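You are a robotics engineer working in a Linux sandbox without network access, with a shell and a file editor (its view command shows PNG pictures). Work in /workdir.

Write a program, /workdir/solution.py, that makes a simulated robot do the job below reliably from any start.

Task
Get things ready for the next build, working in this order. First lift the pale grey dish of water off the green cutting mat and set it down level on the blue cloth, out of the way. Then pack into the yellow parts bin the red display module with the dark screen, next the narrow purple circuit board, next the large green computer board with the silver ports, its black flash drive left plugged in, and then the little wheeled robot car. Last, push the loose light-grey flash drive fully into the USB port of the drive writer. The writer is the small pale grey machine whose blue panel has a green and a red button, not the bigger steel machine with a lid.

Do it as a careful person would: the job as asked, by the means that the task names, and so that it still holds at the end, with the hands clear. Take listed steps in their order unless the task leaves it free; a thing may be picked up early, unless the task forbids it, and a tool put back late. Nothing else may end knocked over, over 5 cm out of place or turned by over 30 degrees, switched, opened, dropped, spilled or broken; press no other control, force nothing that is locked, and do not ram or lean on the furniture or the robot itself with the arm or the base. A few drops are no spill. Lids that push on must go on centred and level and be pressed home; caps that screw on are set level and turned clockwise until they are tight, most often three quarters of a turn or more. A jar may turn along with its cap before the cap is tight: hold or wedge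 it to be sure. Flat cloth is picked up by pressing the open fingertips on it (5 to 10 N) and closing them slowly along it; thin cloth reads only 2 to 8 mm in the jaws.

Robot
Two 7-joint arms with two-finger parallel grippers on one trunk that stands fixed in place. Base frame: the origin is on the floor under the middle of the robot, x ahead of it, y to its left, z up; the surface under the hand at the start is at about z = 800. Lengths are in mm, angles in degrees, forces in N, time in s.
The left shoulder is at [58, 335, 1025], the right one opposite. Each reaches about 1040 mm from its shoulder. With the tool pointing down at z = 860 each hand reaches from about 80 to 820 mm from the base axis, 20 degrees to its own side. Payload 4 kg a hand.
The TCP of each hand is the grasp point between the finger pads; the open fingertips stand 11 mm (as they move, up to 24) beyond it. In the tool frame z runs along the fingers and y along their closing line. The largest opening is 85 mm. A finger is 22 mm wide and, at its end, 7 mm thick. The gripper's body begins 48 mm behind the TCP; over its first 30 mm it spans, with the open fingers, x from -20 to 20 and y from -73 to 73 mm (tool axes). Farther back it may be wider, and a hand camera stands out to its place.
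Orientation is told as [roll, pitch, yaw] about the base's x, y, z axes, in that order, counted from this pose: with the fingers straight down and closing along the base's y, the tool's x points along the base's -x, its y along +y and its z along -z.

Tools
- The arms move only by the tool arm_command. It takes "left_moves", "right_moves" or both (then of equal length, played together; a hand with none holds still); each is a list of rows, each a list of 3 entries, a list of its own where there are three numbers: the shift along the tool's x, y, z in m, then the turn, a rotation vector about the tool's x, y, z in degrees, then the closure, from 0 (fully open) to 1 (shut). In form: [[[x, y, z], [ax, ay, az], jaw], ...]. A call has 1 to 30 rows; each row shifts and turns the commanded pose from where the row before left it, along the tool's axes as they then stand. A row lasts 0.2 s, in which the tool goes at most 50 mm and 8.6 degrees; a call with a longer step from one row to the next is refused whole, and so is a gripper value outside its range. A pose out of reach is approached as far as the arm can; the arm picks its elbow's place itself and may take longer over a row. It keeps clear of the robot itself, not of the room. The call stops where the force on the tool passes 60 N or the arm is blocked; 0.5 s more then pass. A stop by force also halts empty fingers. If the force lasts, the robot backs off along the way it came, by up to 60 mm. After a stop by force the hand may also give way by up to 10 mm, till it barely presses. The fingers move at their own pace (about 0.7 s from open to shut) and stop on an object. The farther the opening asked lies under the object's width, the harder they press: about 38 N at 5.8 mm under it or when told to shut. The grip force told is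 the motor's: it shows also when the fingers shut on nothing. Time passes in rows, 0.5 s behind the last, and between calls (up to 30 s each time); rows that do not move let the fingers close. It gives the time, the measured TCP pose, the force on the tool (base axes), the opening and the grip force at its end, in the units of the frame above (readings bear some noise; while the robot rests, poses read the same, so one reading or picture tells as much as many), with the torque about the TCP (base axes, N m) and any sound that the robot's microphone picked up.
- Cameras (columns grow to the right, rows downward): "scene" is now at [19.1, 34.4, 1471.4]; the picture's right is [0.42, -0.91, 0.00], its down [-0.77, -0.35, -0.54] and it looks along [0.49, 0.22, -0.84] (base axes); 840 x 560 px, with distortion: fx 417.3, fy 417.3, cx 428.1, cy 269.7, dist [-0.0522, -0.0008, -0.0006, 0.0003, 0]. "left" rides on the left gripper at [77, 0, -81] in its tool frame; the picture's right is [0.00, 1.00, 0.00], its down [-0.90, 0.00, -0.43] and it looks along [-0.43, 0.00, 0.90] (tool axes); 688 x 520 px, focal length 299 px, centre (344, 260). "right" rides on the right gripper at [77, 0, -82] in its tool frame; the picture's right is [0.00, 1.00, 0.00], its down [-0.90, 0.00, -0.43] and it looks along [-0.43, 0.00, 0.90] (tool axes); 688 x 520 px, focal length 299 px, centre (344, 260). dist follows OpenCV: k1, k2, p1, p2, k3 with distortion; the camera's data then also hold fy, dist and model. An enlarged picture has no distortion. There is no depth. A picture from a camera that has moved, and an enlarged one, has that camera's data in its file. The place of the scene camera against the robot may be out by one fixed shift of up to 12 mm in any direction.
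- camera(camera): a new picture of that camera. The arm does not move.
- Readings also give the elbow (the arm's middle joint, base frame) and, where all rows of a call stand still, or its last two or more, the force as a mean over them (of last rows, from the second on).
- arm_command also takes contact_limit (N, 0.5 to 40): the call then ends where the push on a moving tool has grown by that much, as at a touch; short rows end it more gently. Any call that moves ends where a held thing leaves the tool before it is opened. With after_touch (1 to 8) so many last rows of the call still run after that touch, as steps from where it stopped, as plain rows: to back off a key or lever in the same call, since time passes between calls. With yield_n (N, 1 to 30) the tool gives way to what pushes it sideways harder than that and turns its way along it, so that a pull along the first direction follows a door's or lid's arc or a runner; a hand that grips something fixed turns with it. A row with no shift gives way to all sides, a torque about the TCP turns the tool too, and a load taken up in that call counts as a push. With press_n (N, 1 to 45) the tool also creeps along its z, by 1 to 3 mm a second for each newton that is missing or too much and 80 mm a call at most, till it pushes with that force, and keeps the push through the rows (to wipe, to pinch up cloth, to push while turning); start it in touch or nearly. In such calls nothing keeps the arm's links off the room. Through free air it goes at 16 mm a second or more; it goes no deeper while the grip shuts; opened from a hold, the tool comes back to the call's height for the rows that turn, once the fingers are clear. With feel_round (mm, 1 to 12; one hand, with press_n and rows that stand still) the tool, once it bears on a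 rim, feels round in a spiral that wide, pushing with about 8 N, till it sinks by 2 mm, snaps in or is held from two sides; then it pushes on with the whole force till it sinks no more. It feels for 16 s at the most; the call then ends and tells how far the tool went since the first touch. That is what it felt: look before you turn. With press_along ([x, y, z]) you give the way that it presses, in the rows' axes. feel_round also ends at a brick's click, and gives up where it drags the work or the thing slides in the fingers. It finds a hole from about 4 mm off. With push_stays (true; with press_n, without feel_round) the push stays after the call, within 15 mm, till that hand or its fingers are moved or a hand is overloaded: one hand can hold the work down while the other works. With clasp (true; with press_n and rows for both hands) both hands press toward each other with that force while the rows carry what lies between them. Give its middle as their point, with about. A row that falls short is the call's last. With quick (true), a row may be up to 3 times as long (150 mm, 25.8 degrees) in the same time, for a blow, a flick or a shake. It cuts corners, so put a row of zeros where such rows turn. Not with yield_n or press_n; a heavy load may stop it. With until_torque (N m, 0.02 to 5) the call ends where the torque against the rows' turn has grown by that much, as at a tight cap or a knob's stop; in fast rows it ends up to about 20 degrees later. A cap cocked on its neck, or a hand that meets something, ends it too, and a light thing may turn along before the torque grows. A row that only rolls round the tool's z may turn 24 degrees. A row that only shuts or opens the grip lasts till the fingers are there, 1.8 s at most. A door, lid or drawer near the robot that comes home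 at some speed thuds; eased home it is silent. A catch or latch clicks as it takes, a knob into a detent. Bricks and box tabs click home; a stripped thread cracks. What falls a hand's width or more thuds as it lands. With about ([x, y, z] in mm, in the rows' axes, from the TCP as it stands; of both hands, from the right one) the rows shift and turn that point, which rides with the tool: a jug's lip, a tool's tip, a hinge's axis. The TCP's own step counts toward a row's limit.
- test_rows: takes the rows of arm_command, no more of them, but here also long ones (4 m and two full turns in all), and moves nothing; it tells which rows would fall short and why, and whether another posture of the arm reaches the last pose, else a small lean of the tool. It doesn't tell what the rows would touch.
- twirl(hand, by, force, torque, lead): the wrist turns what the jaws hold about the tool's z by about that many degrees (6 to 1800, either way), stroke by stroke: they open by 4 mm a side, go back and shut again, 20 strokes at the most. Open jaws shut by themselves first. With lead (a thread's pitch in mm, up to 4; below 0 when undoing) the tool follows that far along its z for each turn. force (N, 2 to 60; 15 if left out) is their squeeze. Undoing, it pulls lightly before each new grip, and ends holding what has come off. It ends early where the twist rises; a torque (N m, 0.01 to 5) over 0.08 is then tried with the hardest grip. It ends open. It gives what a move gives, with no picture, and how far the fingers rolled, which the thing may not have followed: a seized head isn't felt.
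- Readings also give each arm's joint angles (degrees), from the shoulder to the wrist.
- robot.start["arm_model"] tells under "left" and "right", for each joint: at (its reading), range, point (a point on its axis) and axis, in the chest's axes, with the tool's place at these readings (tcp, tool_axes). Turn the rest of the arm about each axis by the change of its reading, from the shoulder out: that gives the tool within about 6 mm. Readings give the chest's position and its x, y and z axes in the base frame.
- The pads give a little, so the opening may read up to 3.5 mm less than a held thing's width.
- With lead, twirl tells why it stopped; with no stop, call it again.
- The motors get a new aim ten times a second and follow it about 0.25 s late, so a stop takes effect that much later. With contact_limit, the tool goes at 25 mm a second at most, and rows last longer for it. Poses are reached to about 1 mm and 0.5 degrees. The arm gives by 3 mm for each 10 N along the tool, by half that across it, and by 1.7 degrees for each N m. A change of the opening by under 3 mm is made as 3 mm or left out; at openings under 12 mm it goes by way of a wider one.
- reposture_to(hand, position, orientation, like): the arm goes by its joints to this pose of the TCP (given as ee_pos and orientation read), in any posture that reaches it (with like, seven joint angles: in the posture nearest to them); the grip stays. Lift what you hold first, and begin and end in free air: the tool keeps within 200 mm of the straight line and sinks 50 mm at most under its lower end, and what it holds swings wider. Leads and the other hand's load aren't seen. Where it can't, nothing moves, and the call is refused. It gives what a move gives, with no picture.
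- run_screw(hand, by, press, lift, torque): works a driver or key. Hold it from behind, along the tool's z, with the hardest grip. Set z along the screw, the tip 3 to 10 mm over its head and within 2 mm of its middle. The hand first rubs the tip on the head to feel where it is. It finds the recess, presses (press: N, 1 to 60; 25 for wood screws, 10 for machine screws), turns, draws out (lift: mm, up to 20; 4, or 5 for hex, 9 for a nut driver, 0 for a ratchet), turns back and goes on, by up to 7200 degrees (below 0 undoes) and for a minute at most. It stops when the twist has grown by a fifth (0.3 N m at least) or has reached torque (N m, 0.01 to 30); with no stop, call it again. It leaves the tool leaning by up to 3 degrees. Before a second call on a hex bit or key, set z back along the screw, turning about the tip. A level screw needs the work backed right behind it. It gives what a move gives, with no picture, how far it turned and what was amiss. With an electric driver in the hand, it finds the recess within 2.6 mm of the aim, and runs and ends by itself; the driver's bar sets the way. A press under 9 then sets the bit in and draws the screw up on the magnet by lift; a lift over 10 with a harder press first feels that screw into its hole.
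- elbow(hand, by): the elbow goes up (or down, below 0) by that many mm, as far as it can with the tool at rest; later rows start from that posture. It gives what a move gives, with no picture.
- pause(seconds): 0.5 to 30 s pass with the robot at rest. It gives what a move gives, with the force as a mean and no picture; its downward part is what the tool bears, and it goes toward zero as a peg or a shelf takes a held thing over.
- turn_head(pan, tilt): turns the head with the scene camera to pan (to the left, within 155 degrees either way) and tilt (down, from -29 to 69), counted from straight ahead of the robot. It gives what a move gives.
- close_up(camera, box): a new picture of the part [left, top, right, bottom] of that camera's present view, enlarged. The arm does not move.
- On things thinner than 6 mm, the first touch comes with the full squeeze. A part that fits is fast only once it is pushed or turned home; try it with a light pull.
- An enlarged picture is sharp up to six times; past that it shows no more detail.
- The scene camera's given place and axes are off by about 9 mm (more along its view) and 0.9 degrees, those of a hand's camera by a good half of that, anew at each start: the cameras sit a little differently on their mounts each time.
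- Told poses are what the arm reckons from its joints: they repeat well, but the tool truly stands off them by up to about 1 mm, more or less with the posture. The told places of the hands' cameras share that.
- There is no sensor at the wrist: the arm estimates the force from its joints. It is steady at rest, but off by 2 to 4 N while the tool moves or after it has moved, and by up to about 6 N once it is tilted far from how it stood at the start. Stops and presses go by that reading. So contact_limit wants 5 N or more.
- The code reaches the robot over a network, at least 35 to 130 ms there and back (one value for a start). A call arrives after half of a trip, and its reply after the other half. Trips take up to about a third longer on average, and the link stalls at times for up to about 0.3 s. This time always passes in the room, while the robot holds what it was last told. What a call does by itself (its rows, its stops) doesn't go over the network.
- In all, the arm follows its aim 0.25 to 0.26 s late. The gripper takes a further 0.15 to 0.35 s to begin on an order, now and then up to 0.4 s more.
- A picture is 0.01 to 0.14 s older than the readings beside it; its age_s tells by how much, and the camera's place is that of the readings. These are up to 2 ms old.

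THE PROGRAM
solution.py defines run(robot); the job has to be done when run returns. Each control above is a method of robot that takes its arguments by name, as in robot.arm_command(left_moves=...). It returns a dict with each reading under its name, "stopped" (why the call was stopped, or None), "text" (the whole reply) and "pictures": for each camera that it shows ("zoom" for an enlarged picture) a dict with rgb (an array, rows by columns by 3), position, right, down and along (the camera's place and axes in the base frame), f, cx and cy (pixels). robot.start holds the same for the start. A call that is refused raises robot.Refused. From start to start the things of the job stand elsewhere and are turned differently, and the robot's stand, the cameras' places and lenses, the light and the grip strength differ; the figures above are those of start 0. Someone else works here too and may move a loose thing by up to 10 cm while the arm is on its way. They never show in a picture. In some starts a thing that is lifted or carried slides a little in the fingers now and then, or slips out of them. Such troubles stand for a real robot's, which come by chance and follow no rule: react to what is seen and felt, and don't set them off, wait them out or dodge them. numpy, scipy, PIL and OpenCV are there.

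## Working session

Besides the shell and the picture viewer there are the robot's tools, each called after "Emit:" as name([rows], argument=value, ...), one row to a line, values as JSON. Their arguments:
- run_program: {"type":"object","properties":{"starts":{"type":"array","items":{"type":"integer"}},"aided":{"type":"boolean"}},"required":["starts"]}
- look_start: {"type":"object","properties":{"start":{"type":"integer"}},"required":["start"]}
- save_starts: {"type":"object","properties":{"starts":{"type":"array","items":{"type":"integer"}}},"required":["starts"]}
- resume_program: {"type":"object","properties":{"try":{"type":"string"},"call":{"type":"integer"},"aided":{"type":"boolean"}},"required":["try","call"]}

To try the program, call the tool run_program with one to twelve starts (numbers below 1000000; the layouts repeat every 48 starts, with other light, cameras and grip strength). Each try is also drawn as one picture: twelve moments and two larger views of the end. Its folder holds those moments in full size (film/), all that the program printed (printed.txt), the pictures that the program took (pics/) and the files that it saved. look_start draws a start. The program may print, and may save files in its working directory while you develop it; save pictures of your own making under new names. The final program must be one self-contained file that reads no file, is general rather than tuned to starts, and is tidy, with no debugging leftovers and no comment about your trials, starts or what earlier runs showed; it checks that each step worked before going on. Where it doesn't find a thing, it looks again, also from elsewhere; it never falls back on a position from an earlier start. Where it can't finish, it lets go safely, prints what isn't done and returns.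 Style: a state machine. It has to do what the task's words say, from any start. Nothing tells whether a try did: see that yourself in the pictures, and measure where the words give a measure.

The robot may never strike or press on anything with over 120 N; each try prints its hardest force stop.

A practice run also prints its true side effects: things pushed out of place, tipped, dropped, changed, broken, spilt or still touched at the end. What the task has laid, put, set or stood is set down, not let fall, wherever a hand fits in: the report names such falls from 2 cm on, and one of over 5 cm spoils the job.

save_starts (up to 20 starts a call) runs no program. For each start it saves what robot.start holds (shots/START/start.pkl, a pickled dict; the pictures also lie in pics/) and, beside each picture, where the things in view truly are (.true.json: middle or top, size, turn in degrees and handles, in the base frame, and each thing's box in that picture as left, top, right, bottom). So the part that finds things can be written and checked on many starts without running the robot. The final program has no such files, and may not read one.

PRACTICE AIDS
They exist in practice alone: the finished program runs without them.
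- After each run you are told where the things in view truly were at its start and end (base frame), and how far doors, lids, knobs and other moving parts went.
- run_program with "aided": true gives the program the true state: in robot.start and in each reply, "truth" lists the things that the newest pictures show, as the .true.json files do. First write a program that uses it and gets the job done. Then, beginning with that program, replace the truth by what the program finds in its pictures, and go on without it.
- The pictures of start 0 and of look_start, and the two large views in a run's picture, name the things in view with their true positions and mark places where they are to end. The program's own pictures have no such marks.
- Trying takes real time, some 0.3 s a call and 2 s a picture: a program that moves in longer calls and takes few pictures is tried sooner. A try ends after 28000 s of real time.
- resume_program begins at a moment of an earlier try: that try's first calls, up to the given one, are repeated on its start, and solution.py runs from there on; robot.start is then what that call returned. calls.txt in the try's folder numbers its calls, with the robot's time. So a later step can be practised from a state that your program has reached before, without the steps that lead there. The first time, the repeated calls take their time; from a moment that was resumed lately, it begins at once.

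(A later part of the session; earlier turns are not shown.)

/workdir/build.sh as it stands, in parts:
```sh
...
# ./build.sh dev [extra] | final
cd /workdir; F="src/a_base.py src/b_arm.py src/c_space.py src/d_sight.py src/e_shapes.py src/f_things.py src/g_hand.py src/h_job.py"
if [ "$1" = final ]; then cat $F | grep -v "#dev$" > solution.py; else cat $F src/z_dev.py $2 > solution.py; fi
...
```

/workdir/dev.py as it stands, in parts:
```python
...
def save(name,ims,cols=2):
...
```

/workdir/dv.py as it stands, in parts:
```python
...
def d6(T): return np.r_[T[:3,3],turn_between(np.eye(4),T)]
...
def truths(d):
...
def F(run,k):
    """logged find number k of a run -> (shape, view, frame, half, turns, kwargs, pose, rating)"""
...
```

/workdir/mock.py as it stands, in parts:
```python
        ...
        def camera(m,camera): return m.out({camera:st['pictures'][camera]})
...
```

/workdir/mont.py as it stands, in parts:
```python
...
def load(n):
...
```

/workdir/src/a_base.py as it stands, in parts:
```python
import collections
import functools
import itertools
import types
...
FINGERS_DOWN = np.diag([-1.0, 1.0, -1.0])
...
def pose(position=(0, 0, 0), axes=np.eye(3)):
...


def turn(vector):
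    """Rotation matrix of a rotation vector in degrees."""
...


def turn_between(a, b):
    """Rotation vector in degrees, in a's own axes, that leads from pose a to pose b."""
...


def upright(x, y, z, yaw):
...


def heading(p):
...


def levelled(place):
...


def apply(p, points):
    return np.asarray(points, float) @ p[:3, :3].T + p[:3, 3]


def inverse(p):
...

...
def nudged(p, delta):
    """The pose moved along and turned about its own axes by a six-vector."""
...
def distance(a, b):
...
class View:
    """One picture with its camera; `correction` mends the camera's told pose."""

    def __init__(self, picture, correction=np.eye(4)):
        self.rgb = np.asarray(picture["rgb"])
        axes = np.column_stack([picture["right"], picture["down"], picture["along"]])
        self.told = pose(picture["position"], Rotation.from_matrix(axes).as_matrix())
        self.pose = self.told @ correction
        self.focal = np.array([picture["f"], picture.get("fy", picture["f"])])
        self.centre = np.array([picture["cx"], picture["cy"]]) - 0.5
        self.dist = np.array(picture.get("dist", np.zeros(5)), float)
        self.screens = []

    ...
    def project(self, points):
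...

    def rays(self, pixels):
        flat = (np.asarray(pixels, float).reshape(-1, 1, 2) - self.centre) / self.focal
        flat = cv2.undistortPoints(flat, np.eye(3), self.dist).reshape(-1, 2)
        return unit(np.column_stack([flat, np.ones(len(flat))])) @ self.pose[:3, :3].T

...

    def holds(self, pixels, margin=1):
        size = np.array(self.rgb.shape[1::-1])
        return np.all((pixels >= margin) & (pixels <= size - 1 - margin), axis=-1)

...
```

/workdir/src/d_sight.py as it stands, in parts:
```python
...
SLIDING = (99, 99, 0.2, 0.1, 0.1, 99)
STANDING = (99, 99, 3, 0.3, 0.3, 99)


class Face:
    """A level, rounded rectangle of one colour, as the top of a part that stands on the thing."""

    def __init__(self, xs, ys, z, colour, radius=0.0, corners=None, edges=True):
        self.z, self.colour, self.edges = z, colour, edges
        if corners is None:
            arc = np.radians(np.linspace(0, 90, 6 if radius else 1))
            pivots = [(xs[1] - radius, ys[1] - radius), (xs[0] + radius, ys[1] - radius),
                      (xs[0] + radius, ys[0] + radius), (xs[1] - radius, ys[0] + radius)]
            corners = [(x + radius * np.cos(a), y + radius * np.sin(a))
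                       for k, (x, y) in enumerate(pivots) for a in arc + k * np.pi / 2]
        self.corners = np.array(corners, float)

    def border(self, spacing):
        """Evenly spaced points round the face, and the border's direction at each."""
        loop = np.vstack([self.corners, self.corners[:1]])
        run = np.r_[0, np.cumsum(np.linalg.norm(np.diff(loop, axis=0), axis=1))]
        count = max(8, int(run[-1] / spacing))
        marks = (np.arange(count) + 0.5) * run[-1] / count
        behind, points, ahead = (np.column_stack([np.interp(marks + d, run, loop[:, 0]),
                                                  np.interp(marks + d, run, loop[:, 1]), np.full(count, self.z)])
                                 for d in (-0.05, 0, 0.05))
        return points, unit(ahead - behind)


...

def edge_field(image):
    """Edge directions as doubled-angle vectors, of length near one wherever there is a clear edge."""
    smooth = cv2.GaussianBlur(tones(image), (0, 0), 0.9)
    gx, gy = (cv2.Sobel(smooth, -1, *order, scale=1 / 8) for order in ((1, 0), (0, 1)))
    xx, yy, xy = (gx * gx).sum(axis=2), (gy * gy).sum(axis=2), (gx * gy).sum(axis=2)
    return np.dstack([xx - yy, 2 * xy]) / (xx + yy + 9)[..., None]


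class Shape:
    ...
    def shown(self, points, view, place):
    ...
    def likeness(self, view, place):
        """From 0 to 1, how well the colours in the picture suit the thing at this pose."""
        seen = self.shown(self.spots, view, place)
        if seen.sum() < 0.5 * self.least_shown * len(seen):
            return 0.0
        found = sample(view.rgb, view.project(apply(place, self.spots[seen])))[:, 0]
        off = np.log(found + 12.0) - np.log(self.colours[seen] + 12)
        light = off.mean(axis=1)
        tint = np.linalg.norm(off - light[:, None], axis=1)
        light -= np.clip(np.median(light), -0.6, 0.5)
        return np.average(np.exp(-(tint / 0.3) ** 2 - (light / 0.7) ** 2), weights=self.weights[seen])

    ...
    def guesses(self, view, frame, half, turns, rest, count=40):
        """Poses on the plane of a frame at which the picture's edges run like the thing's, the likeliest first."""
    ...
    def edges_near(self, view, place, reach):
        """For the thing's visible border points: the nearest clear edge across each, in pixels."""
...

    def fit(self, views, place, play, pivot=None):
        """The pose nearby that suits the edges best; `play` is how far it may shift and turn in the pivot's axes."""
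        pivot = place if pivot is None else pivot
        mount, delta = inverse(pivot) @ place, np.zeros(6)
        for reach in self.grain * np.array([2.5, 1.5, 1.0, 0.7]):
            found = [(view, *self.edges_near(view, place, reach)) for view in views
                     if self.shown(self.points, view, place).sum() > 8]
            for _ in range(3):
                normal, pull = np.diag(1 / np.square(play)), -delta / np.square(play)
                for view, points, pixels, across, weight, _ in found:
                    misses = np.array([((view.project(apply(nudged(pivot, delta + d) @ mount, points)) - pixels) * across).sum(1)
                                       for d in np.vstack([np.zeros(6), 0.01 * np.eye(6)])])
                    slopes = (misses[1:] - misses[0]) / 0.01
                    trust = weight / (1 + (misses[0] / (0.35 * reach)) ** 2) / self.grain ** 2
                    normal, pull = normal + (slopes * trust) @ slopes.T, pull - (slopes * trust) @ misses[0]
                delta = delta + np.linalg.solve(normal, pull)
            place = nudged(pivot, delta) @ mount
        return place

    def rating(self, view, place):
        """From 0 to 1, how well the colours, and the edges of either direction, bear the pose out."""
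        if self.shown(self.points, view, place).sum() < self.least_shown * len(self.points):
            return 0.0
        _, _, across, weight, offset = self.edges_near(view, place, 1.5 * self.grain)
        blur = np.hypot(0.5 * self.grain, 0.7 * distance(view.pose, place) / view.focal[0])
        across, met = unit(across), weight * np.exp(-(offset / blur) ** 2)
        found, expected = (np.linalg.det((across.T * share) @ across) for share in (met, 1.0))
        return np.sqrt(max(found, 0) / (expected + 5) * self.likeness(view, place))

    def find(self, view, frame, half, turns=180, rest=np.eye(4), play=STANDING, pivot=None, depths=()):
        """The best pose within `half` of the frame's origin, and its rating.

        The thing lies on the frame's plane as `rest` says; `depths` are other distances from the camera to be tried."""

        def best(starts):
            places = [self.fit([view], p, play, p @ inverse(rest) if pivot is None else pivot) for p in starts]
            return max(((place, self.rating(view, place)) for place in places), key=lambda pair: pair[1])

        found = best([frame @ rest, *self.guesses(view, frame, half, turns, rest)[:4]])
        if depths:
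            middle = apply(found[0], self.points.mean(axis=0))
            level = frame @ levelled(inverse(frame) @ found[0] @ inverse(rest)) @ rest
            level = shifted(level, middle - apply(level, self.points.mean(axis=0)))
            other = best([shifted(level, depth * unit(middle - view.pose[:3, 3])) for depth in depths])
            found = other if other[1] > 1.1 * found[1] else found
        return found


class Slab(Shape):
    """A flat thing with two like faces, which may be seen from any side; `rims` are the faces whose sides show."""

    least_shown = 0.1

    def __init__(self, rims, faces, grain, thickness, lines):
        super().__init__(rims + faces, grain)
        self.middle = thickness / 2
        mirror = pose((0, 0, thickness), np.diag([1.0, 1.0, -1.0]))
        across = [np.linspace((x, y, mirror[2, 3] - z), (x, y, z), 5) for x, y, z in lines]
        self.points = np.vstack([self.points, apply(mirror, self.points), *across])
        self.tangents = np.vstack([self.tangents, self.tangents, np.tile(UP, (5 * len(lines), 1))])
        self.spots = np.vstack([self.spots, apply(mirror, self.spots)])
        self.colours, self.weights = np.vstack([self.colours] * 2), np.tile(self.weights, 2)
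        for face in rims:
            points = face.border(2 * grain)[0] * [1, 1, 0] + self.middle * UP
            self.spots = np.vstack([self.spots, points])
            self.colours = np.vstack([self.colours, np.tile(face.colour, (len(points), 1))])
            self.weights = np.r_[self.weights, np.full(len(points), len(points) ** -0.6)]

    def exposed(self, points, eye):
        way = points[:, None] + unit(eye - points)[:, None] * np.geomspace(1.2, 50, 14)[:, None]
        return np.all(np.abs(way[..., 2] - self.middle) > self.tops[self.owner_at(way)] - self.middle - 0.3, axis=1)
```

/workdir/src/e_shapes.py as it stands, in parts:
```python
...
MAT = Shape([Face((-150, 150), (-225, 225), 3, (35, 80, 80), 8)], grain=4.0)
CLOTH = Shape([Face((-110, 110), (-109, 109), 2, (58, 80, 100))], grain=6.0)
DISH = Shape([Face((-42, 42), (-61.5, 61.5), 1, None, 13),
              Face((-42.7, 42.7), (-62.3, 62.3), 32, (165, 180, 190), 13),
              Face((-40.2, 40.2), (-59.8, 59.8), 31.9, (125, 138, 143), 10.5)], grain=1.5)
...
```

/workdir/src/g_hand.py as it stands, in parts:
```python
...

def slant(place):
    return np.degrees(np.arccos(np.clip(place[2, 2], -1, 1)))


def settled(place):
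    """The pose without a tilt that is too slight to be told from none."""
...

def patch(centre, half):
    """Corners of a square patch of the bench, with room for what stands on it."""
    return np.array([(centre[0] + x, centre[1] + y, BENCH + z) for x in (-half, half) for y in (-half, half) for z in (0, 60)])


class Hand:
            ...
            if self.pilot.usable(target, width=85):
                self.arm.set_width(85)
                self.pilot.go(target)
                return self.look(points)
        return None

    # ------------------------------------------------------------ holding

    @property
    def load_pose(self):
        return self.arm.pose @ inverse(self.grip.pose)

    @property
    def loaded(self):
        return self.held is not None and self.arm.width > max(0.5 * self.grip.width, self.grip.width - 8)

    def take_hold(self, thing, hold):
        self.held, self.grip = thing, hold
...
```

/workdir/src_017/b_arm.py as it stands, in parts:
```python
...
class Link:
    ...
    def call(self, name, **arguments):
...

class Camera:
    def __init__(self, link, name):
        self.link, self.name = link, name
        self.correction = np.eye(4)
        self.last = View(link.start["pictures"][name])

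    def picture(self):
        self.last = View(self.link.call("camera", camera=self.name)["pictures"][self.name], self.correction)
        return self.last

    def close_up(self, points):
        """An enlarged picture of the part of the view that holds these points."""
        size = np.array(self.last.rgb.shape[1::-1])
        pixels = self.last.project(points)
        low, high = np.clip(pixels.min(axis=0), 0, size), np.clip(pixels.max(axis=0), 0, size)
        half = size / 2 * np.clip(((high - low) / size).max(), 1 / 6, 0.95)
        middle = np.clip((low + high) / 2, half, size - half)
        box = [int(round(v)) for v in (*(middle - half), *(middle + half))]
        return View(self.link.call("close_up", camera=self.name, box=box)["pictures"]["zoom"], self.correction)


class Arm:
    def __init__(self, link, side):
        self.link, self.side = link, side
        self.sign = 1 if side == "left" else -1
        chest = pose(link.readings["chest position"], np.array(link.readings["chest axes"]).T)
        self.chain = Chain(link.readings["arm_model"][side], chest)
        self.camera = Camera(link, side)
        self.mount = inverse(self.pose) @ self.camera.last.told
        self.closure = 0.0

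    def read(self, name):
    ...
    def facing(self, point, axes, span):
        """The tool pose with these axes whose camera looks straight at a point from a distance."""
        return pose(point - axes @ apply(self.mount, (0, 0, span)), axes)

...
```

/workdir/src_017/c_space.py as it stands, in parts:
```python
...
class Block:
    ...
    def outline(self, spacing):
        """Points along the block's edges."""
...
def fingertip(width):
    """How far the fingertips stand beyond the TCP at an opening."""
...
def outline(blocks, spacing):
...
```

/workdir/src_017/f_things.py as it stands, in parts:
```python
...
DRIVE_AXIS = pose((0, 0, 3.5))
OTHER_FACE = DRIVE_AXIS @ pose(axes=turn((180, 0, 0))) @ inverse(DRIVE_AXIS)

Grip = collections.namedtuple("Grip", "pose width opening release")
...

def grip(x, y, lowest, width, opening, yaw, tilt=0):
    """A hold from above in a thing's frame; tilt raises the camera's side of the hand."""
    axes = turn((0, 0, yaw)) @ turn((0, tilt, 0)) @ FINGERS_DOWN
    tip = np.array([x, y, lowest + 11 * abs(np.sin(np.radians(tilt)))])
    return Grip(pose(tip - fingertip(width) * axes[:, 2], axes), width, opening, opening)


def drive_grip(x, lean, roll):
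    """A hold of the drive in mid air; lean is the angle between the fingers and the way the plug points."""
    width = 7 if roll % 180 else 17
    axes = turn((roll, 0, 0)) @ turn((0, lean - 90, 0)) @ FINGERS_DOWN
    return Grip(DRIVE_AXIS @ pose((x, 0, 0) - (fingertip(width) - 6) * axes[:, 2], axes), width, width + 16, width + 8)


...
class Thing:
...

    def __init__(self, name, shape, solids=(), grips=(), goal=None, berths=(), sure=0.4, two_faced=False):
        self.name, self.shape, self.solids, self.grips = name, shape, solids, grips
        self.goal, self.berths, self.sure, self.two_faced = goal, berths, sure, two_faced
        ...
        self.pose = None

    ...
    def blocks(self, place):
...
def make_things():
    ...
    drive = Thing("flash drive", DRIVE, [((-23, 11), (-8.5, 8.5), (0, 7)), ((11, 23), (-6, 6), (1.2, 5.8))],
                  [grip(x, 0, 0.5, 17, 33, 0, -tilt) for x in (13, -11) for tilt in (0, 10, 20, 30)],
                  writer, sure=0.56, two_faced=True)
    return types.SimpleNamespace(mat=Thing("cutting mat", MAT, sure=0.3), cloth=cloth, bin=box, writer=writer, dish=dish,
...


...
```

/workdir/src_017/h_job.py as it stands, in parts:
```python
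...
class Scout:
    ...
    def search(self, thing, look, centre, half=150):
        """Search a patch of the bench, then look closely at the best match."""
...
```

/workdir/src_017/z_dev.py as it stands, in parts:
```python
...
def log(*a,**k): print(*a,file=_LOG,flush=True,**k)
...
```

View /workdir/view/f.png

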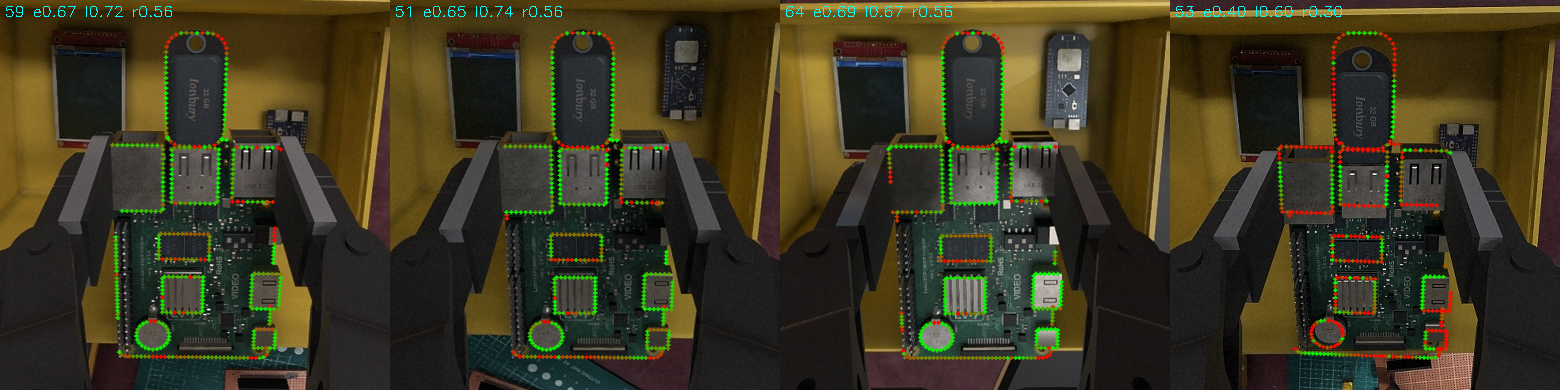

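```bash
cd /workdir; grep -n "^15[015] " runs/017_start35/log.txt | cut -c1-120; python - <<'E'
from dd import *
import re
st=pickle.load(open('shots/35/start.pkl','rb'))
for s in (35,0,18):
    run=f'017_start{s}'; last={}; out=[]
    st=pickle.load(open(f'shots/{s}/start.pkl','rb')); M={}
    for h in('left','right'):
        T=pose(st[h+'_ee_pos'],Rotation.from_euler('xyz',st[h+'_orientation'],degrees=True).as_matrix()@FINGERS_DOWN); M[h[0]]=inverse(T)@View(st['pictures'][h]).told
    seen=set()
    for l in open(f'runs/{run}/log.txt'):
        m=re.match(r'(\d+) t\d+ arm (.) (\d+) .*P (\S+) (\S+) (\S+) O',l)
        if m: last=(m[2],np.array([float(m[i]) for i in (4,5,6)]),int(m[1]),int(m[3]))
        m=re.search(r'find#(\d+)',l)
        if m and last and last[2] not in seen and int(m[1])<130:
            v=F(run,int(m[1]))[1]
            if v.told[2,3]<1400:
                d=np.linalg.norm((v.told@inverse(M[last[0]]))[:3,3]-last[1]); seen.add(last[2])
                if d<50: out.append(f'{last[2]}/{last[3]}:{d:.1f}')
    print(s,*out)
E
grep -n "close_up\|^152\|^151" runs/017_start35/calls.txt | sed -n '28,31p'; python - <<'E'
import pickle
st=pickle.load(open('/workdir/shots/35/start.pkl','rb')); print(list(st.keys()))
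E
```

```text
161:150 t309 arm l 30  P 389.5 -115.9 966.6 O -0.2 14.2 3.5 F 1.3 0.4 -1.2 w 50.8 Q 29 50 -45 57 20 89 111 
162:151 t310 arm l 1  P 389.6 -115.9 966.7 O -0.3 14.2 3.5 F 1.4 0.5 -1.1 w 50.8 Q  
171:155 t314 arm l 4  P 385.0 -118.9 969.1 O -1.2 3.2 4.3 F 1.2 0.0 -2.8 w 50.8 Q  
35 44/13:2.1 64/15:2.2 69/13:2.4 71/23:2.8 78/4:2.4 87/23:1.9 92/13:2.3 94/25:0.9 98/3:0.8 107/4:0.7 113/13:2.2 118/11:2.1 124/19:2.2 129/13:2.3 131/21:3.1 140/4:3.3 143/11:3.0 148/13:2.8 151/1:0.9 155/4:0.5 159/5:0.5 163/4:0.3 172/4:0.4 175/16:1.9 177/3:2.0 182/13:1.6 184/22:0.8 193/4:0.7 199/13:2.1 205/12:2.2 211/23:0.4 213/3:0.5 219/13:0.5 223/9:0.8 226/23:1.8 237/6:1.8 242/25:1.0 252/3:0.8 255/27:1.7
0 48/7:1.9 68/15:2.1 73/13:2.1 75/23:2.0 82/4:2.0 91/3:2.3 93/3:2.4 98/13:2.4 100/3:2.4 107/4:2.5 115/8:3.0 121/20:3.0 126/13:2.8 128/24:1.3 137/4:1.4 140/17:3.0 145/13:3.1 148/23:2.7 152/3:3.0 161/4:2.8 164/12:3.3 169/13:3.4 171/30:1.1 180/4:1.2 183/18:2.6 188/13:2.8 190/24:3.3 199/4:3.2 203/23:0.8 205/3:0.6 211/13:0.6 214/2:0.5 218/6:2.2 229/19:3.3 233/9:3.1 244/15:2.4 250/9:0.5 258/29:0.3 264/13:0.3 267/6:0.5 271/7:2.0 282/20:3.2 286/15:2.7 297/4:2.8
18 50/6:2.1 70/15:2.1 75/13:2.3 77/23:2.1 84/4:2.1 93/3:2.0 95/3:2.3 100/13:2.2 102/3:1.8 109/4:2.2 118/25:3.0 123/13:2.7 125/23:3.3 134/4:3.4 137/17:2.9 142/13:2.7 144/18:3.0 152/10:2.1 156/18:2.8 164/10:2.6 168/18:3.0 177/4:3.1 180/13:3.3 185/13:3.5 187/18:3.4 196/4:3.2 199/19:2.7 204/13:2.8 206/26:3.4 210/3:3.3 219/4:3.4 223/23:0.6 229/13:0.5 231/20:0.9 236/28:2.4 247/13:1.0 255/8:1.1 260/13:2.3 263/9:1.9 272/2:2.1 275/9:1.8 285/2:1.9 288/9:2.0 297/2:1.9 300/9:2.2 309/2:1.9 312/9:1.7 321/2:1.8 324/9:1.7 333/2:1.9 336/9:1.7 345/2:1.8 348/9:1.6 357/2:1.8 360/9:1.9
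85:85 164.8 s close_up
88:88 173.0 s close_up
93:93 184.3 s close_up
95:95 190.5 s close_up
['stopped', 'text', 'time_s', 'left_ee_pos', 'left_orientation', 'left_contact_force', 'left_moment', 'left_gripper_width', 'left_finger_force', 'left_joint angles', 'left_elbow', 'right_ee_pos', 'right_orientation', 'right_contact_force', 'right_moment', 'right_gripper_width', 'right_finger_force', 'right_joint angles', 'right_elbow', 'chest position', 'chest axes', 'head pan, tilt', 'pictures', 'arm_model']
```

```bash
cd /workdir; python - <<'E'
from dd import *
import re
for s in (35,0,18,1):
    run=f'017_start{s}'; last=None; D={'l':[],'r':[]}; seen=set()
    for l in open(f'runs/{run}/log.txt'):
        m=re.match(r'(\d+) t\d+ arm (.) (\d+) .*P (\S+) (\S+) (\S+) O (\S+) (\S+) (\S+)',l)
        if m: last=(m[2],pose([float(m[i]) for i in (4,5,6)],Rotation.from_euler('xyz',[float(m[i]) for i in (7,8,9)],degrees=True).as_matrix()@FINGERS_DOWN),int(m[1]))
        m=re.search(r'find#(\d+)',l)
        if m and last and last[2] not in seen and int(m[1])<200:
            v=F(run,int(m[1]))[1]
            if v.told[2,3]<1400 and abs(distance(v.told,last[1])-112)<8: seen.add(last[2]); D[last[0]].append((last[1],v.told))
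    for h,d in D.items():
        A=np.vstack([np.hstack([T[:3,:3],np.eye(3)]) for T,c in d]); b=np.concatenate([c[:3,3]-T[:3,3] for T,c in d])
        x=np.linalg.lstsq(A,b,rcond=None)[0]; res=(A@x-b).reshape(-1,3)
        ang=np.array([turn_between(T,c) for T,c in d])
        print(s,h,len(d),'mount',x[:3],'offset',x[3:],'res',res.std(0),np.abs(res).max().round(2),'ang sd',ang.std(0))
E
```

```text
35 l 42 mount [ 76.88   0.01 -81.44] offset [1.13 1.02 0.39] res [0.15 0.17 0.14] 0.41 ang sd [0.03 0.04 0.03]
35 r 24 mount [ 76.94   0.09 -81.45] offset [-1.01 -0.36 -0.31] res [0.12 0.13 0.14] 0.46 ang sd [0.05 0.03 0.04]
0 l 36 mount [ 76.89   0.05 -81.4 ] offset [-1.48 -0.96  0.46] res [0.15 0.15 0.18] 0.43 ang sd [0.04 0.05 0.03]
0 r 8 mount [ 76.81   0.04 -81.43] offset [ 0.99  0.09 -0.24] res [0.11 0.14 0.19] 0.28 ang sd [0.05 0.04 0.02]
18 l 31 mount [ 76.91  -0.04 -81.45] offset [-0.77 -1.48  0.38] res [0.16 0.12 0.17] 0.4 ang sd [0.05 0.06 0.04]
18 r 24 mount [ 76.89   0.   -81.6 ] offset [ 0.83  0.61 -0.35] res [0.17 0.21 0.21] 0.55 ang sd [0.04 0.04 0.03]
1 l 24 mount [ 76.93   0.04 -81.51] offset [-1.06 -0.33  0.26] res [0.16 0.16 0.16] 0.38 ang sd [0.05 0.05 0.05]
1 r 5 mount [ 76.96   0.1  -81.37] offset [ 0.76 -0.06 -0.11] res [0.11 0.14 0.08] 0.21 ang sd [0.07 0.05 0.02]
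```

```bash
cd /workdir; python - <<'E'
from dd import *
import re
for s in (35,0,18,1,4,6):
    run=f'017_start{s}'; last=None; D={'l':[],'r':[]}; seen=set(); obs={}; st=''
    for l in open(f'runs/{run}/log.txt'):
        if l.startswith('=='): st=l.split()[1]
        m=re.match(r'(\d+) t\d+ arm (.) (\d+) .*P (\S+) (\S+) (\S+) O (\S+) (\S+) (\S+)',l)
        if m: last=(m[2],pose([float(m[i]) for i in (4,5,6)],Rotation.from_euler('xyz',[float(m[i]) for i in (7,8,9)],degrees=True).as_matrix()@FINGERS_DOWN),int(m[1]))
        m=re.search(r'find#(\d+) (\w+)',l)
        if m and last and int(m[1])<200:
            f=F(run,int(m[1])); v=f[1]
            if v.told[2,3]<1400 and abs(distance(v.told,last[1])-112)<8:
                D[last[0]].append(v.told[:3,3]-apply(last[1],(76.9,0,-81.45)))
                if st in('grasp','aim') and f[7]>.5: obs.setdefault((m[2],last[0]),f[6][:3,3])
    T=truths(run); off=T['drive'][:3,3]-[750,-229,800]
    e={h:np.mean(d,0) for h,d in D.items()}
    print(s,'e_l',e['l'][:2],'e_r',e['r'][:2],*[f'{n[:4]}/{h} {(p-off)[:2].round(1)}' for (n,h),p in obs.items() if n in('DISPLAY','PURPLE_BOARD','DRIVE')])
E
```

```text
35 e_l [1.13 1.04] e_r [-0.99 -0.38] DISP/l [686.3  45. ] PURP/l [640.   50.4] DRIV/r [ 748.3 -229.9]
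0 e_l [-1.51 -1.  ] e_r [1.06 0.11] DISP/l [684.3  42.6] PURP/l [637.8  47.2] DRIV/r [ 749.5 -228.8] DRIV/l [876.4 130.9]
18 e_l [-0.79 -1.46] e_r [0.75 0.61] DISP/l [685.2  42.7] PURP/l [638.7  47.5] DRIV/r [ 748.9 -228.8]
1 e_l [-1.12 -0.32] e_r [ 0.81 -0.04] DISP/l [684.5  43.3] PURP/l [638.1  49.2] DRIV/r [ 750.  -229.9]
4 e_l [-1.56  0.72] e_r [ 0.61 -0.82] DISP/l [684.2  43.6] PURP/l [637.4  50. ] DRIV/r [ 748.4 -230.4] DRIV/l [454.9  51.4]
6 e_l [0.18 1.45] e_r [-0.44 -0.91] DISP/l [684.7  44.9] PURP/l [638.3  49.5] PURP/r [638.9  47.5]
```

```bash
cd /workdir; python - <<'E'
from dd import *
run='017_start35'; ims=[]
for k in (52,53,101,102):
    v=F(run,k)[1]; ims.append((255*(v.rgb/255.)**.7).astype(np.uint8)[:,160:540])
save('f',[np.hstack(ims)],1)
sh,v,fr,half,turns,kw,pl,r=F(run,53); pv=kw['pivot']; res=[]
for dz in (-4,0,4,8,12):
  for sw in (-20,-10,0,10,20):
    f=nudged(pv,(0,0,dz,0,sw,0))@inverse(pv)@fr
    p,q=sh.find(v,f,half,turns,play=(20,4,10,6,12,4),pivot=pv); res.append((round(q,2),dz,sw,d6(inverse(pv)@p@inverse(fr)@pv).round(1).tolist()))
print(*sorted(res)[-4:],sep='\n')
E
```

```text
(np.float64(0.35), 0, 10, [-2.5, 2.7, 0.8, 0.3, 9.5, 0.3])
(np.float64(0.41), 12, 0, [-6.1, 3.2, 4.7, 0.6, 1.9, -0.0])
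(np.float64(0.5), 4, 0, [-1.6, 2.7, 1.0, 0.5, 2.7, 0.2])
(np.float64(0.53), 8, 0, [-2.7, 2.7, 1.0, 0.4, 3.4, 0.1])
```

View /workdir/view/f.png

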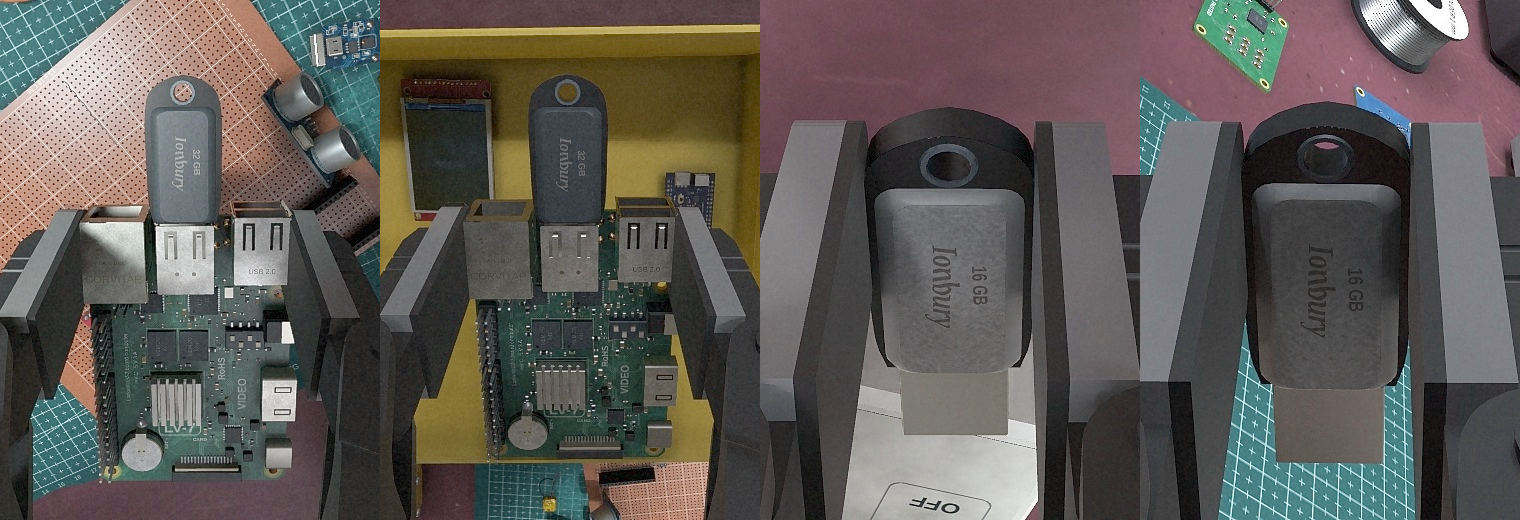

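```bash
cd /workdir; python - <<'E'
p='src/d_sight.py'; s=open(p).read()
a=s.index("    def fit("); b=s.index("    def rating(")
s=s[:a]+'''    def fit(self, view, place, play, pivot, delta=np.zeros(6)):
        """The pose nearby that suits the edges best; `play` is how far it may shift and turn in the pivot's axes."""
        mount = inverse(pivot) @ place
        firmness = normal = np.diag(1 / np.square(play))
        for reach in self.grain * np.array([2.5, 1.5, 1.0, 0.7]):
            if self.shown(self.points, view, nudged(pivot, delta) @ mount).sum() < 9:
                break
            points, pixels, across, weight, _ = self.edges_near(view, nudged(pivot, delta) @ mount, reach)
            for _ in range(3):
                misses = np.array([((view.project(apply(nudged(pivot, delta + d) @ mount, points)) - pixels) * across).sum(1)
                                   for d in np.vstack([np.zeros(6), 0.01 * np.eye(6)])])
                slopes = (misses[1:] - misses[0]) / 0.01
                pulls = slopes * weight / (1 + (misses[0] / (0.35 * reach)) ** 2) / self.grain ** 2
                normal = firmness + pulls @ slopes.T
                delta = delta - np.linalg.solve(normal, firmness @ delta + pulls @ misses[0])
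        place = nudged(pivot, delta) @ mount
        return Fit(place, self.rating(view, place), delta, normal)

    def polish(self, view, place, play, pivot):
        """Fit, and fit again from both sides along the directions that the picture pins down least."""
        best = self.fit(view, place, play, pivot)
        for _ in range(4):
            strengths, ways = np.linalg.eigh(best.normal)
            hops = [side * way * min(12 / np.sqrt(strength), 8) for strength, way in zip(strengths[:3], ways.T)
                    for side in (1, -1)]
            other = most_likely(self.fit(view, place, play, pivot, best.delta + hop) for hop in hops)
            if other.rating < best.rating + 0.015:
                break
            best = other
        return best

'''+s[b:]
a=s.index("    def find("); b=s.index("class Slab(")
s=s[:a]+'''    def find(self, view, frame, half, turns=180, rest=np.eye(4), play=STANDING, pivot=None):
        """The best fit within `half` of the frame's origin, for the thing lying on the frame's plane as `rest` says."""
        starts = [(place, play, place @ inverse(rest) if pivot is None else pivot)
                  for place in [frame @ rest, *self.guesses(view, frame, half, turns, rest)[:4]]]
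        start = max(starts, key=lambda start: self.fit(view, *start).rating)
        return (self.fit if play is SLIDING else self.polish)(view, *start)


'''+s[b:]
s=s.replace('''class Face:''','''Fit = collections.namedtuple("Fit", "pose rating delta normal")


def most_likely(fits):
    return max(fits, key=lambda fit: fit.rating)


class Face:''',1).replace("STANDING = (99, 99, 3, 0.3, 0.3, 99)\n\n\nFit","STANDING = (99, 99, 3, 0.3, 0.3, 99)\n\nFit")
open(p,'w').write(s)
E
python - <<'E'
from dd import *
for run,ks in (('017_start35',(52,53,102,116,28,38,91,26)),('017_start0',(28,59,72)),('017_start18',(71,74))):
  for k in ks:
    sh,v,fr,half,turns,kw,pl,r=F(run,k); t=time.time()
    if 'pivot' in kw: kw['play']=(20,3,8,3,12,3)
    f=sh.find(v,fr,half,turns,**kw)
    print(run[4:],k,'%.2f>%.2f'%(r,f.rating),d6(f.pose).round(1),f.delta.round(1),'%.1fs'%(time.time()-t))
E
```

```text
start35 52 0.55>0.54 [619.6 -11.3 877.   -0.    0.3 -27.4] [-0.8 -1.1  0.  -0.  -0.2 -0.3] 0.7s
start35 53 0.31>0.41 [ 422.4 -111.5  937.7   -1.6   -2.7 -176. ] [-0.8 -0.2  1.7  1.8  1.1 -1. ] 1.5s
start35 102 0.44>0.51 [578.6  -2.2 980.   84.8  35.4 -36.4] [ 3.9  0.6 -2.  -0.6 -5.3 -0.2] 0.7s
start35 116 0.56>0.61 [581.   -5.2 979.3 -84.4  37.2  35.2] [-0.  -1.2  1.1  0.2  6.3  1.6] 0.8s
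start35 28 0.45>0.69 [377.4 344.9 801.8   0.1  -0.7 175.1] [ 2.2  2.2 -3.6 -0.5 -0.1 -1. ] 0.9s
start35 38 0.29>0.33 [ 395.3 -188.7  807.     5.9    6.1 -177. ] [-2.6  0.5 -4.7 -3.9  3.9  0.7] 1.0s
start35 91 0.27>0.50 [ 409.9 -147.6  814.    -6.3   12.3 -170.5] [-1.9 -3.7 -8.5 -8.4 -3.8  2.7] 0.7s
start35 26 0.45>0.45 [376.7 346.2 870.   -0.3  -0.7 179.4] [ 0.8  0.   1.2 -0.3  0.5  0.2] 0.4s
start0 28 0.69>0.69 [373.2 342.9 801.3   0.   -0.7 175.5] [ 0.6  0.1 -1.9 -0.5 -0.   1.1] 0.6s
start0 59 0.58>0.56 [ 391.7 -178.6  940.8   -0.2    0.1 -168. ] [-0.6  0.   0.3  0.1 -0.3 -0. ] 0.6s
start0 72 0.51>0.54 [575.9  -7.5 982.4 -87.5  40.5  29.7] [-0.9  0.1  0.9  0.1  0.2 -0. ] 0.5s
start18 71 0.32>0.55 [ 345.4 -265.2  812.9    2.6   -6.8  -19.5] [-1.4  0.9 -9.1  3.6 -6.3 -1.4] 1.0s
start18 74 0.48>0.49 [498.   -3.9 983.   87.1  38.9 -31.4] [ 2.8 -0.2 -4.2 -0.4  0.7 -2.6] 0.5s
```

```bash
cd /workdir; python - <<'E'
from dd import *
import copy
for s in (0,1,4,6,18,35):
    run=f'017_start{s}'; L=open(f'runs/{run}/log.txt').read()
    import re
    k=int(re.findall(r'find#(\d+) MAT',L)[-1]); v0=F(run,k)[1]
    c=F(run,int(re.findall(r'find#(\d+) CLOTH',L)[0]))[6]; out=[]
    for f in sorted(glob.glob(f'runs/{run}/film/*.png'))[3:]:
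        v=copy.copy(v0); v.__dict__.pop('tones',None); v.rgb=np.ascontiguousarray(cv2.imread(f)[...,::-1])
        if v.rgb.shape!=v0.rgb.shape: v.rgb=cv2.resize(v.rgb,v0.rgb.shape[1::-1])
        g=DISH.find(v,upright(*c[:2,3],801,0),50,turns=90,play=SLIDING)
        if g.rating>.33: out.append('%s(%.0f,%.0f,%.0f)'%(f.split('_')[-1][:-4],*(g.pose-c)[:2,3],heading(g.pose)))
    print(s,*out)
E
```

```text
0 629s(9,5,-1) 703s(10,4,-1)
1 430s(1,-43,-8) 533s(-12,-41,-7)
4 1179s(1,-32,-1)
6 320s(4,6,-0)
18 906s(4,-21,12)
35 834s(16,1,-4) 1978s(18,3,-1)
```

```bash
cd /workdir; python - <<'E'
def sub(p,a,b,new):
    s=open(p).read(); i=s.index(a); j=s.index(b,i) if b else len(s); open(p,'w').write(s[:i]+new+s[j:])
def rep(p,a,b):
    s=open(p).read(); assert a in s,(p,a); open(p,'w').write(s.replace(a,b))

# ---- views and cameras
rep('src/a_base.py','''    """One picture with its camera; `correction` mends the camera's told pose."""

    def __init__(self, picture, correction=np.eye(4)):''','''    """One picture with its camera's told pose, and the pose that is believed."""

    def __init__(self, picture):''')
rep('src/a_base.py','''        self.told = pose(picture["position"], Rotation.from_matrix(axes).as_matrix())
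        self.pose = self.told @ correction
''','''        self.told = self.pose = pose(picture["position"], Rotation.from_matrix(axes).as_matrix())
''')
sub('src/a_base.py','    def rays(self','    def holds(','')
sub('src/b_arm.py','class Camera:','class Arm:','''class Camera:
    """A camera; one that rides on an arm is placed by the tool's reading, so that the two always agree."""

    def __init__(self, link, name, arm=None):
        self.link, self.name, self.arm = link, name, arm
        self.correction = np.eye(4)
        self.whole = View(link.start["pictures"][name])
        self.mount = inverse(arm.pose) @ self.whole.told if arm else None

    def placed(self, view):
        if self.arm:
            view.told = self.arm.pose @ self.mount
        view.pose = view.told @ self.correction
        return view

    def picture(self):
        self.whole = View(self.link.call("camera", camera=self.name)["pictures"][self.name])
        return self.placed(copy.copy(self.whole))

    def close_up(self, points):
        """An enlarged picture of the part of the view that holds these points."""
        size = np.array(self.whole.rgb.shape[1::-1])
        pixels = self.placed(self.whole).project(points)
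        low, high = np.clip(pixels.min(axis=0), 0, size), np.clip(pixels.max(axis=0), 0, size)
        half = size / 2 * np.clip(((high - low) / size).max(), 1 / 6, 0.95)
        middle = np.clip((low + high) / 2, half, size - half)
        box = [int(round(v)) for v in (*(middle - half), *(middle + half))]
        return self.placed(View(self.link.call("close_up", camera=self.name, box=box)["pictures"]["zoom"]))


''')
rep('src/a_base.py','import collections\n','import collections\nimport copy\n')
rep('src/b_arm.py','''        self.camera = Camera(link, side)
        self.mount = inverse(self.pose) @ self.camera.last.told
''','''        self.camera = Camera(link, side, self)
''')
sub('src/b_arm.py','        return pose(point - axes @ apply(self.mount',None,'''        return pose(point - axes @ apply(self.camera.mount, (0, 0, span)), axes)
''')

# ---- several views in one fit
sub('src/d_sight.py','    def fit(','    def rating(','''    def fit(self, views, place, play, pivot, delta=np.zeros(6)):
        """The pose nearby that suits the edges best; `play` is how far it may shift and turn in the pivot's axes."""
        mount, firmness = inverse(pivot) @ place, np.diag(1 / np.square(play))
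        for reach in self.grain * np.array([2.5, 1.5, 1.0, 0.7]):
            found = [(view, *self.edges_near(view, nudged(pivot, delta) @ mount, reach)) for view in views
                     if self.shown(self.points, view, nudged(pivot, delta) @ mount).sum() > 8]
            for _ in range(3):
                normal, pull = firmness, firmness @ delta
                places = [nudged(pivot, delta + d) @ mount for d in np.vstack([np.zeros(6), 0.01 * np.eye(6)])]
                for view, points, pixels, across, weight, _ in found:
                    misses = np.array([((view.project(apply(p, points)) - pixels) * across).sum(axis=1) for p in places])
                    slopes = (misses[1:] - misses[0]) / 0.01
                    pulls = slopes * weight / (1 + (misses[0] / (0.35 * reach)) ** 2) / self.grain ** 2
                    normal, pull = normal + pulls @ slopes.T, pull + pulls @ misses[0]
                delta = delta - np.linalg.solve(normal, pull)
        place = nudged(pivot, delta) @ mount
        return Fit(place, self.rating(views[0], place), delta, normal)

    def polish(self, views, place, play, pivot):
        """Fit, and fit again from both sides along the directions that the pictures pin down least."""
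        best = self.fit(views, place, play, pivot)
        for _ in range(4):
            strengths, ways = np.linalg.eigh(best.normal)
            hops = [side * way * min(12 / np.sqrt(strength), 8) for strength, way in zip(strengths[:3], ways.T)
                    for side in (1, -1)]
            other = most_likely(self.fit(views, place, play, pivot, best.delta + hop) for hop in hops)
            if other.rating < best.rating + 0.015:
                break
            best = other
        return best

''')
rep('src/d_sight.py','self.fit(view, *start).rating','self.fit([view], *start).rating')
rep('src/d_sight.py','self.polish)(view, *start)','self.polish)([view], *start)')
rep('src/d_sight.py','STANDING = (99, 99, 3, 0.3, 0.3, 99)\n','STANDING = (99, 99, 3, 1, 1, 99)\nLYING = (99, 99, 8, 5, 5, 99)\n')
rep('src/d_sight.py','''        off = np.log(found + 12.0) - np.log(self.colours[seen] + 12)
        light = off.mean(axis=1)
        tint = np.linalg.norm(off - light[:, None], axis=1)
''','''        tint, light = colour_gaps(found, self.colours[seen])
''')
rep('src/d_sight.py','def edge_field(','''def colour_gaps(found, expected):
    """By how much colours differ in tint, and in brightness."""
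    off = np.log(found + 12.0) - np.log(expected + 12.0)
    light = off.mean(axis=-1)
    return np.linalg.norm(off - light[..., None], axis=-1), light


def edge_field(''')

# ---- things
rep('src/f_things.py','OTHER_FACE = DRIVE_AXIS @ pose(axes=turn((180, 0, 0))) @ inverse(DRIVE_AXIS)\n',
 '''DRIVE_RESTS = [pose((0, 0, height), turn((roll, 0, 0))) @ inverse(DRIVE_AXIS)
               for roll, height in ((0, 3.5), (90, 8.5), (180, 3.5), (270, 8.5))]
''')
sub('src/f_things.py','def grip(','def drive_grip','''def grip(x, y, lowest, width, opening, yaw, tilt=0, rest=np.eye(4)):
    """A hold from above on a thing that lies as `rest` says; tilt raises the camera's side of the hand."""
    axes = turn((0, 0, yaw)) @ turn((0, tilt, 0)) @ FINGERS_DOWN
    tip = np.array([x, y, lowest + 11 * abs(np.sin(np.radians(tilt)))])
    return Grip(inverse(rest) @ pose(tip - fingertip(width) * axes[:, 2], axes), width, opening, opening)


''')
sub('src/f_things.py','    def __init__(self, name, shape','    @property\n    def tops','''    def __init__(self, name, shape, solids=(), grips=(), goal=None, berths=(), sure=0.4, rests=(np.eye(4),)):
        self.name, self.shape, self.solids, self.grips = name, shape, solids, grips
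        self.goal, self.berths, self.sure, self.rests = goal, berths, sure, rests
        self.points = outline(self.blocks(np.eye(4)), 8) if solids else shape.points
        self.pose = None

    @property
    def rest(self):
        """The way of lying that is nearest to the pose."""
        return max(self.rests, key=lambda rest: (self.pose @ inverse(rest))[2, 2])

    @property
    def stance(self):
        """The frame that the thing lies on, without a tilt that is too slight to be told from none."""
        frame = self.pose @ inverse(self.rest)
        return levelled(frame) if slant(frame) < 4 else frame

    @property
    def settled(self):
        return self.stance @ self.rest

''')
rep('src/f_things.py','''[grip(x, 0, 0.5, 17, 33, 0, -tilt) for x in (13, -11) for tilt in (0, 10, 20, 30)],
                  writer, sure=0.56, two_faced=True)''','''[grip(x, 0, 0.5, width, width + 16, yaw, tilt, rest) for rest, width in zip(DRIVE_RESTS, (17, 7, 17, 7))
                   for x in (13, -11) for yaw, tilt in ((0, 0), (0, -10), (0, -20), (0, -30), (180, 0), (180, 30))],
                  writer, sure=0.42, rests=DRIVE_RESTS)''')
rep('src/a_base.py','def apply(p, points):','''def slant(place):
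    return np.degrees(np.arccos(np.clip(place[2, 2], -1, 1)))


def apply(p, points):''')
sub('src/g_hand.py','def slant(','def patch(','')
E
cat src/g_hand.py | head -20; cat mockrun.py; cat mock.py | head -80
```

```text
# ---------------------------------------------------------------- looking and handling

def patch(centre, half):
    """Corners of a square patch of the bench, with room for what stands on it."""
    return np.array([(centre[0] + x, centre[1] + y, BENCH + z) for x in (-half, half) for y in (-half, half) for z in (0, 60)])


class Hand:
    """An arm with its pilot, and what it holds."""

    HOVER = 70.0
    CALIBRATION = [(0, 20, 0, 300, 0, 0), (0, 20, 0, 400, -40, 110), (-80, 20, 0, 260, -20, 0),
                   (-80, 35, -50, 330, 0, 0), (0, 40, 0, 300, 30, -60), (80, 30, 40, 280, 0, 30),
                   (80, 15, 0, 360, -60, 0), (0, 8, 0, 230, -20, 0)]

    def __init__(self, link, side, room):
        self.arm = Arm(link, side)
        self.pilot = Pilot(self.arm, room)
"""whole job on the kinematic stand-in, with sight replaced by the truth"""
exec(open('/workdir/plan48.py').read().split("if __name__")[0])
def log(*a,**k): pass
_d6=d6
def play(s,verbose=False,move=None):
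    j=Job(mock.make(globals(),s)); T=truths(f'start{s}'); th=j.things; off=T['disp'][:2,3]-[686,43]; R=j.link.robot
    if 'bin' not in T: T['bin']=upright(*(BINS.get(s,(290,-280,30))[:2]),800,BINS.get(s,(0,0,30))[2])
    W={getattr(th,a).name:T[b] for a,b in dict(dish='dish',display='disp',purple='mcu',green='sbc',car='car',bin='bin',writer='writer',drive='drive').items()}
    W[th.mat.name]=upright(*(off+[674,50]),800,0); W[th.cloth.name]=upright(*(off+[374,350]),800,0)
    if move: move(W)
    S=j.scout; notes=[]
    def req(t,hint=None):
        if t.pose is None: t.pose=W[t.name]
        return True
    S.locate=req; S.refit=lambda *a,**k:True; S.check_goal=lambda g:None; S.search=lambda *a,**k:True
    S.free_places=lambda t:[upright(*apply(th.mat.pose,(-120,y,0))[:2],800,0) for y in (0,70)]
    def survey():
        for h in j.hands: h.pilot.park()
        req(th.mat); req(th.bin); fr=apply(th.mat.pose,(-74,0,5))
        for h in j.hands: h.tour(fr); h.pilot.park()
        return j.take_stock
    j.survey=survey
    for h in j.hands:
        h.inspect=lambda holder:None
        def close_on(thing,hold,h=h): h.arm.set_width(hold.width); h.take_hold(thing,hold); return True
        h.close_on=close_on
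        def creep(target,slow=12,limit=6,h=h):
            if j.hand is h and h.held and h.held is not th.drive or (h.held is None and j.thing is th.drive and not j.planner.other(h).held): target=shifted(target,8*UP)
            h.arm.line(target,step=5,step_deg=1); j.link.sounds.append('snap')
            if distance(h.arm.pose,target)>4: notes.append(f'short {distance(h.arm.pose,target):.0f} {j.thing.name}')
            return distance(h.arm.pose,target)
        h.creep=creep
        def unwind(f=h.pilot.unwind,h=h): notes.append('unwind %s %s'%(h.arm.side[0],j.state)); f()
        h.pilot.unwind=unwind
    Shape.fit=lambda self,views,place,**k:place
    Shape.find=lambda self,view,frame,*a,**k:(frame,0.5)
    state=j.survey; t=time.time(); seq=[]
    while state:
        j.state=state.__name__+':'+(j.thing.name[:5] if j.errands else ''); seq.append(state.__name__)
        if verbose: print(j.state,*[h.arm.joints.round() for h in j.hands])
        try: state=state()
        except Trouble as e: notes.append(f'!!{j.state} {e}'); break
        if len(seq)>60: notes.append('LOOP'); break
    print(s,'rows',R.rows,'rep',R.rep,'ho',seq.count('hand_over'),'relay',seq.count('relay'),'%.0fs'%(time.time()-t),notes,flush=True)
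    return j
if __name__=='__main__':
    for s in map(int,sys.argv[1:]) if sys.argv[1:] else range(48): play(s)
"""kinematic stand-in for the robot, to catch slips of the pen and to test planning"""
import pickle,json,numpy as np
def make(ns,s):
    Chain,pose,turn,Rotation,FD=ns['Chain'],ns['pose'],ns['turn'],ns['Rotation'],ns['FINGERS_DOWN']
    st=pickle.load(open(f'/workdir/shots/{s}/start.pkl','rb')); T={}
    for c in ['scene','left','right']:
        for t in json.load(open(f'/workdir/shots/{s}/pics/000_{c}.true.json'))['things']: T[t['name']]=t
    st['truth']=list(T.values())
    class R:
        class Refused(Exception): pass
        start=st
        def __init__(m):
            ch=pose(st['chest position'],np.array(st['chest axes']).T)
            m.c={h:Chain(st['arm_model'][h],ch) for h in ('left','right')}; m.q={h:np.array(st[h+'_joint angles']) for h in m.c}; m.w={h:85. for h in m.c}; m.rep=0; m.rows=0
        def out(m,pics={}):
            d=dict(stopped=None,text='',pictures=pics)
            for h in m.c:
                t,p,_=m.c[h].forward(m.q[h]); d[h+'_ee_pos']=t[:3,3]; d[h+'_orientation']=Rotation.from_matrix(t[:3,:3]@FD).as_euler('xyz',degrees=True)
                d[h+'_joint angles']=m.q[h]; d[h+'_gripper_width']=m.w[h]; d[h+'_contact_force']=np.zeros(3); d[h+'_elbow']=p[3]
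            return d
        def arm_command(m,left_moves=None,right_moves=None,**k):
            for h,rows in (('left',left_moves),('right',right_moves)):
                if not rows: continue
                assert len(rows)<=30; t=m.c[h].forward(m.q[h])[0]
                for a,b,j in rows:
                    assert np.linalg.norm(a)<=.05 and np.linalg.norm(b)<=8.6,(a,b)
                    t=t@pose(np.array(a)*1000,turn(b)); m.q[h]=np.clip(m.c[h].track(m.q[h],t,3),*m.c[h].limits.T); m.w[h]=85*(1-j); m.rows+=1
            return m.out()
        def reposture_to(m,hand,position,orientation,like): m.q[hand]=np.array(like); m.rep+=1; return m.out()
        def camera(m,camera): return m.out({camera:st['pictures'][camera]})
        def close_up(m,camera,box): return m.out({'zoom':st['pictures'][camera]})
        def turn_head(m,**k): return m.out()
        def pause(m,**k): return m.out()
        def test_rows(m,**k): return m.out()
    return R()
```

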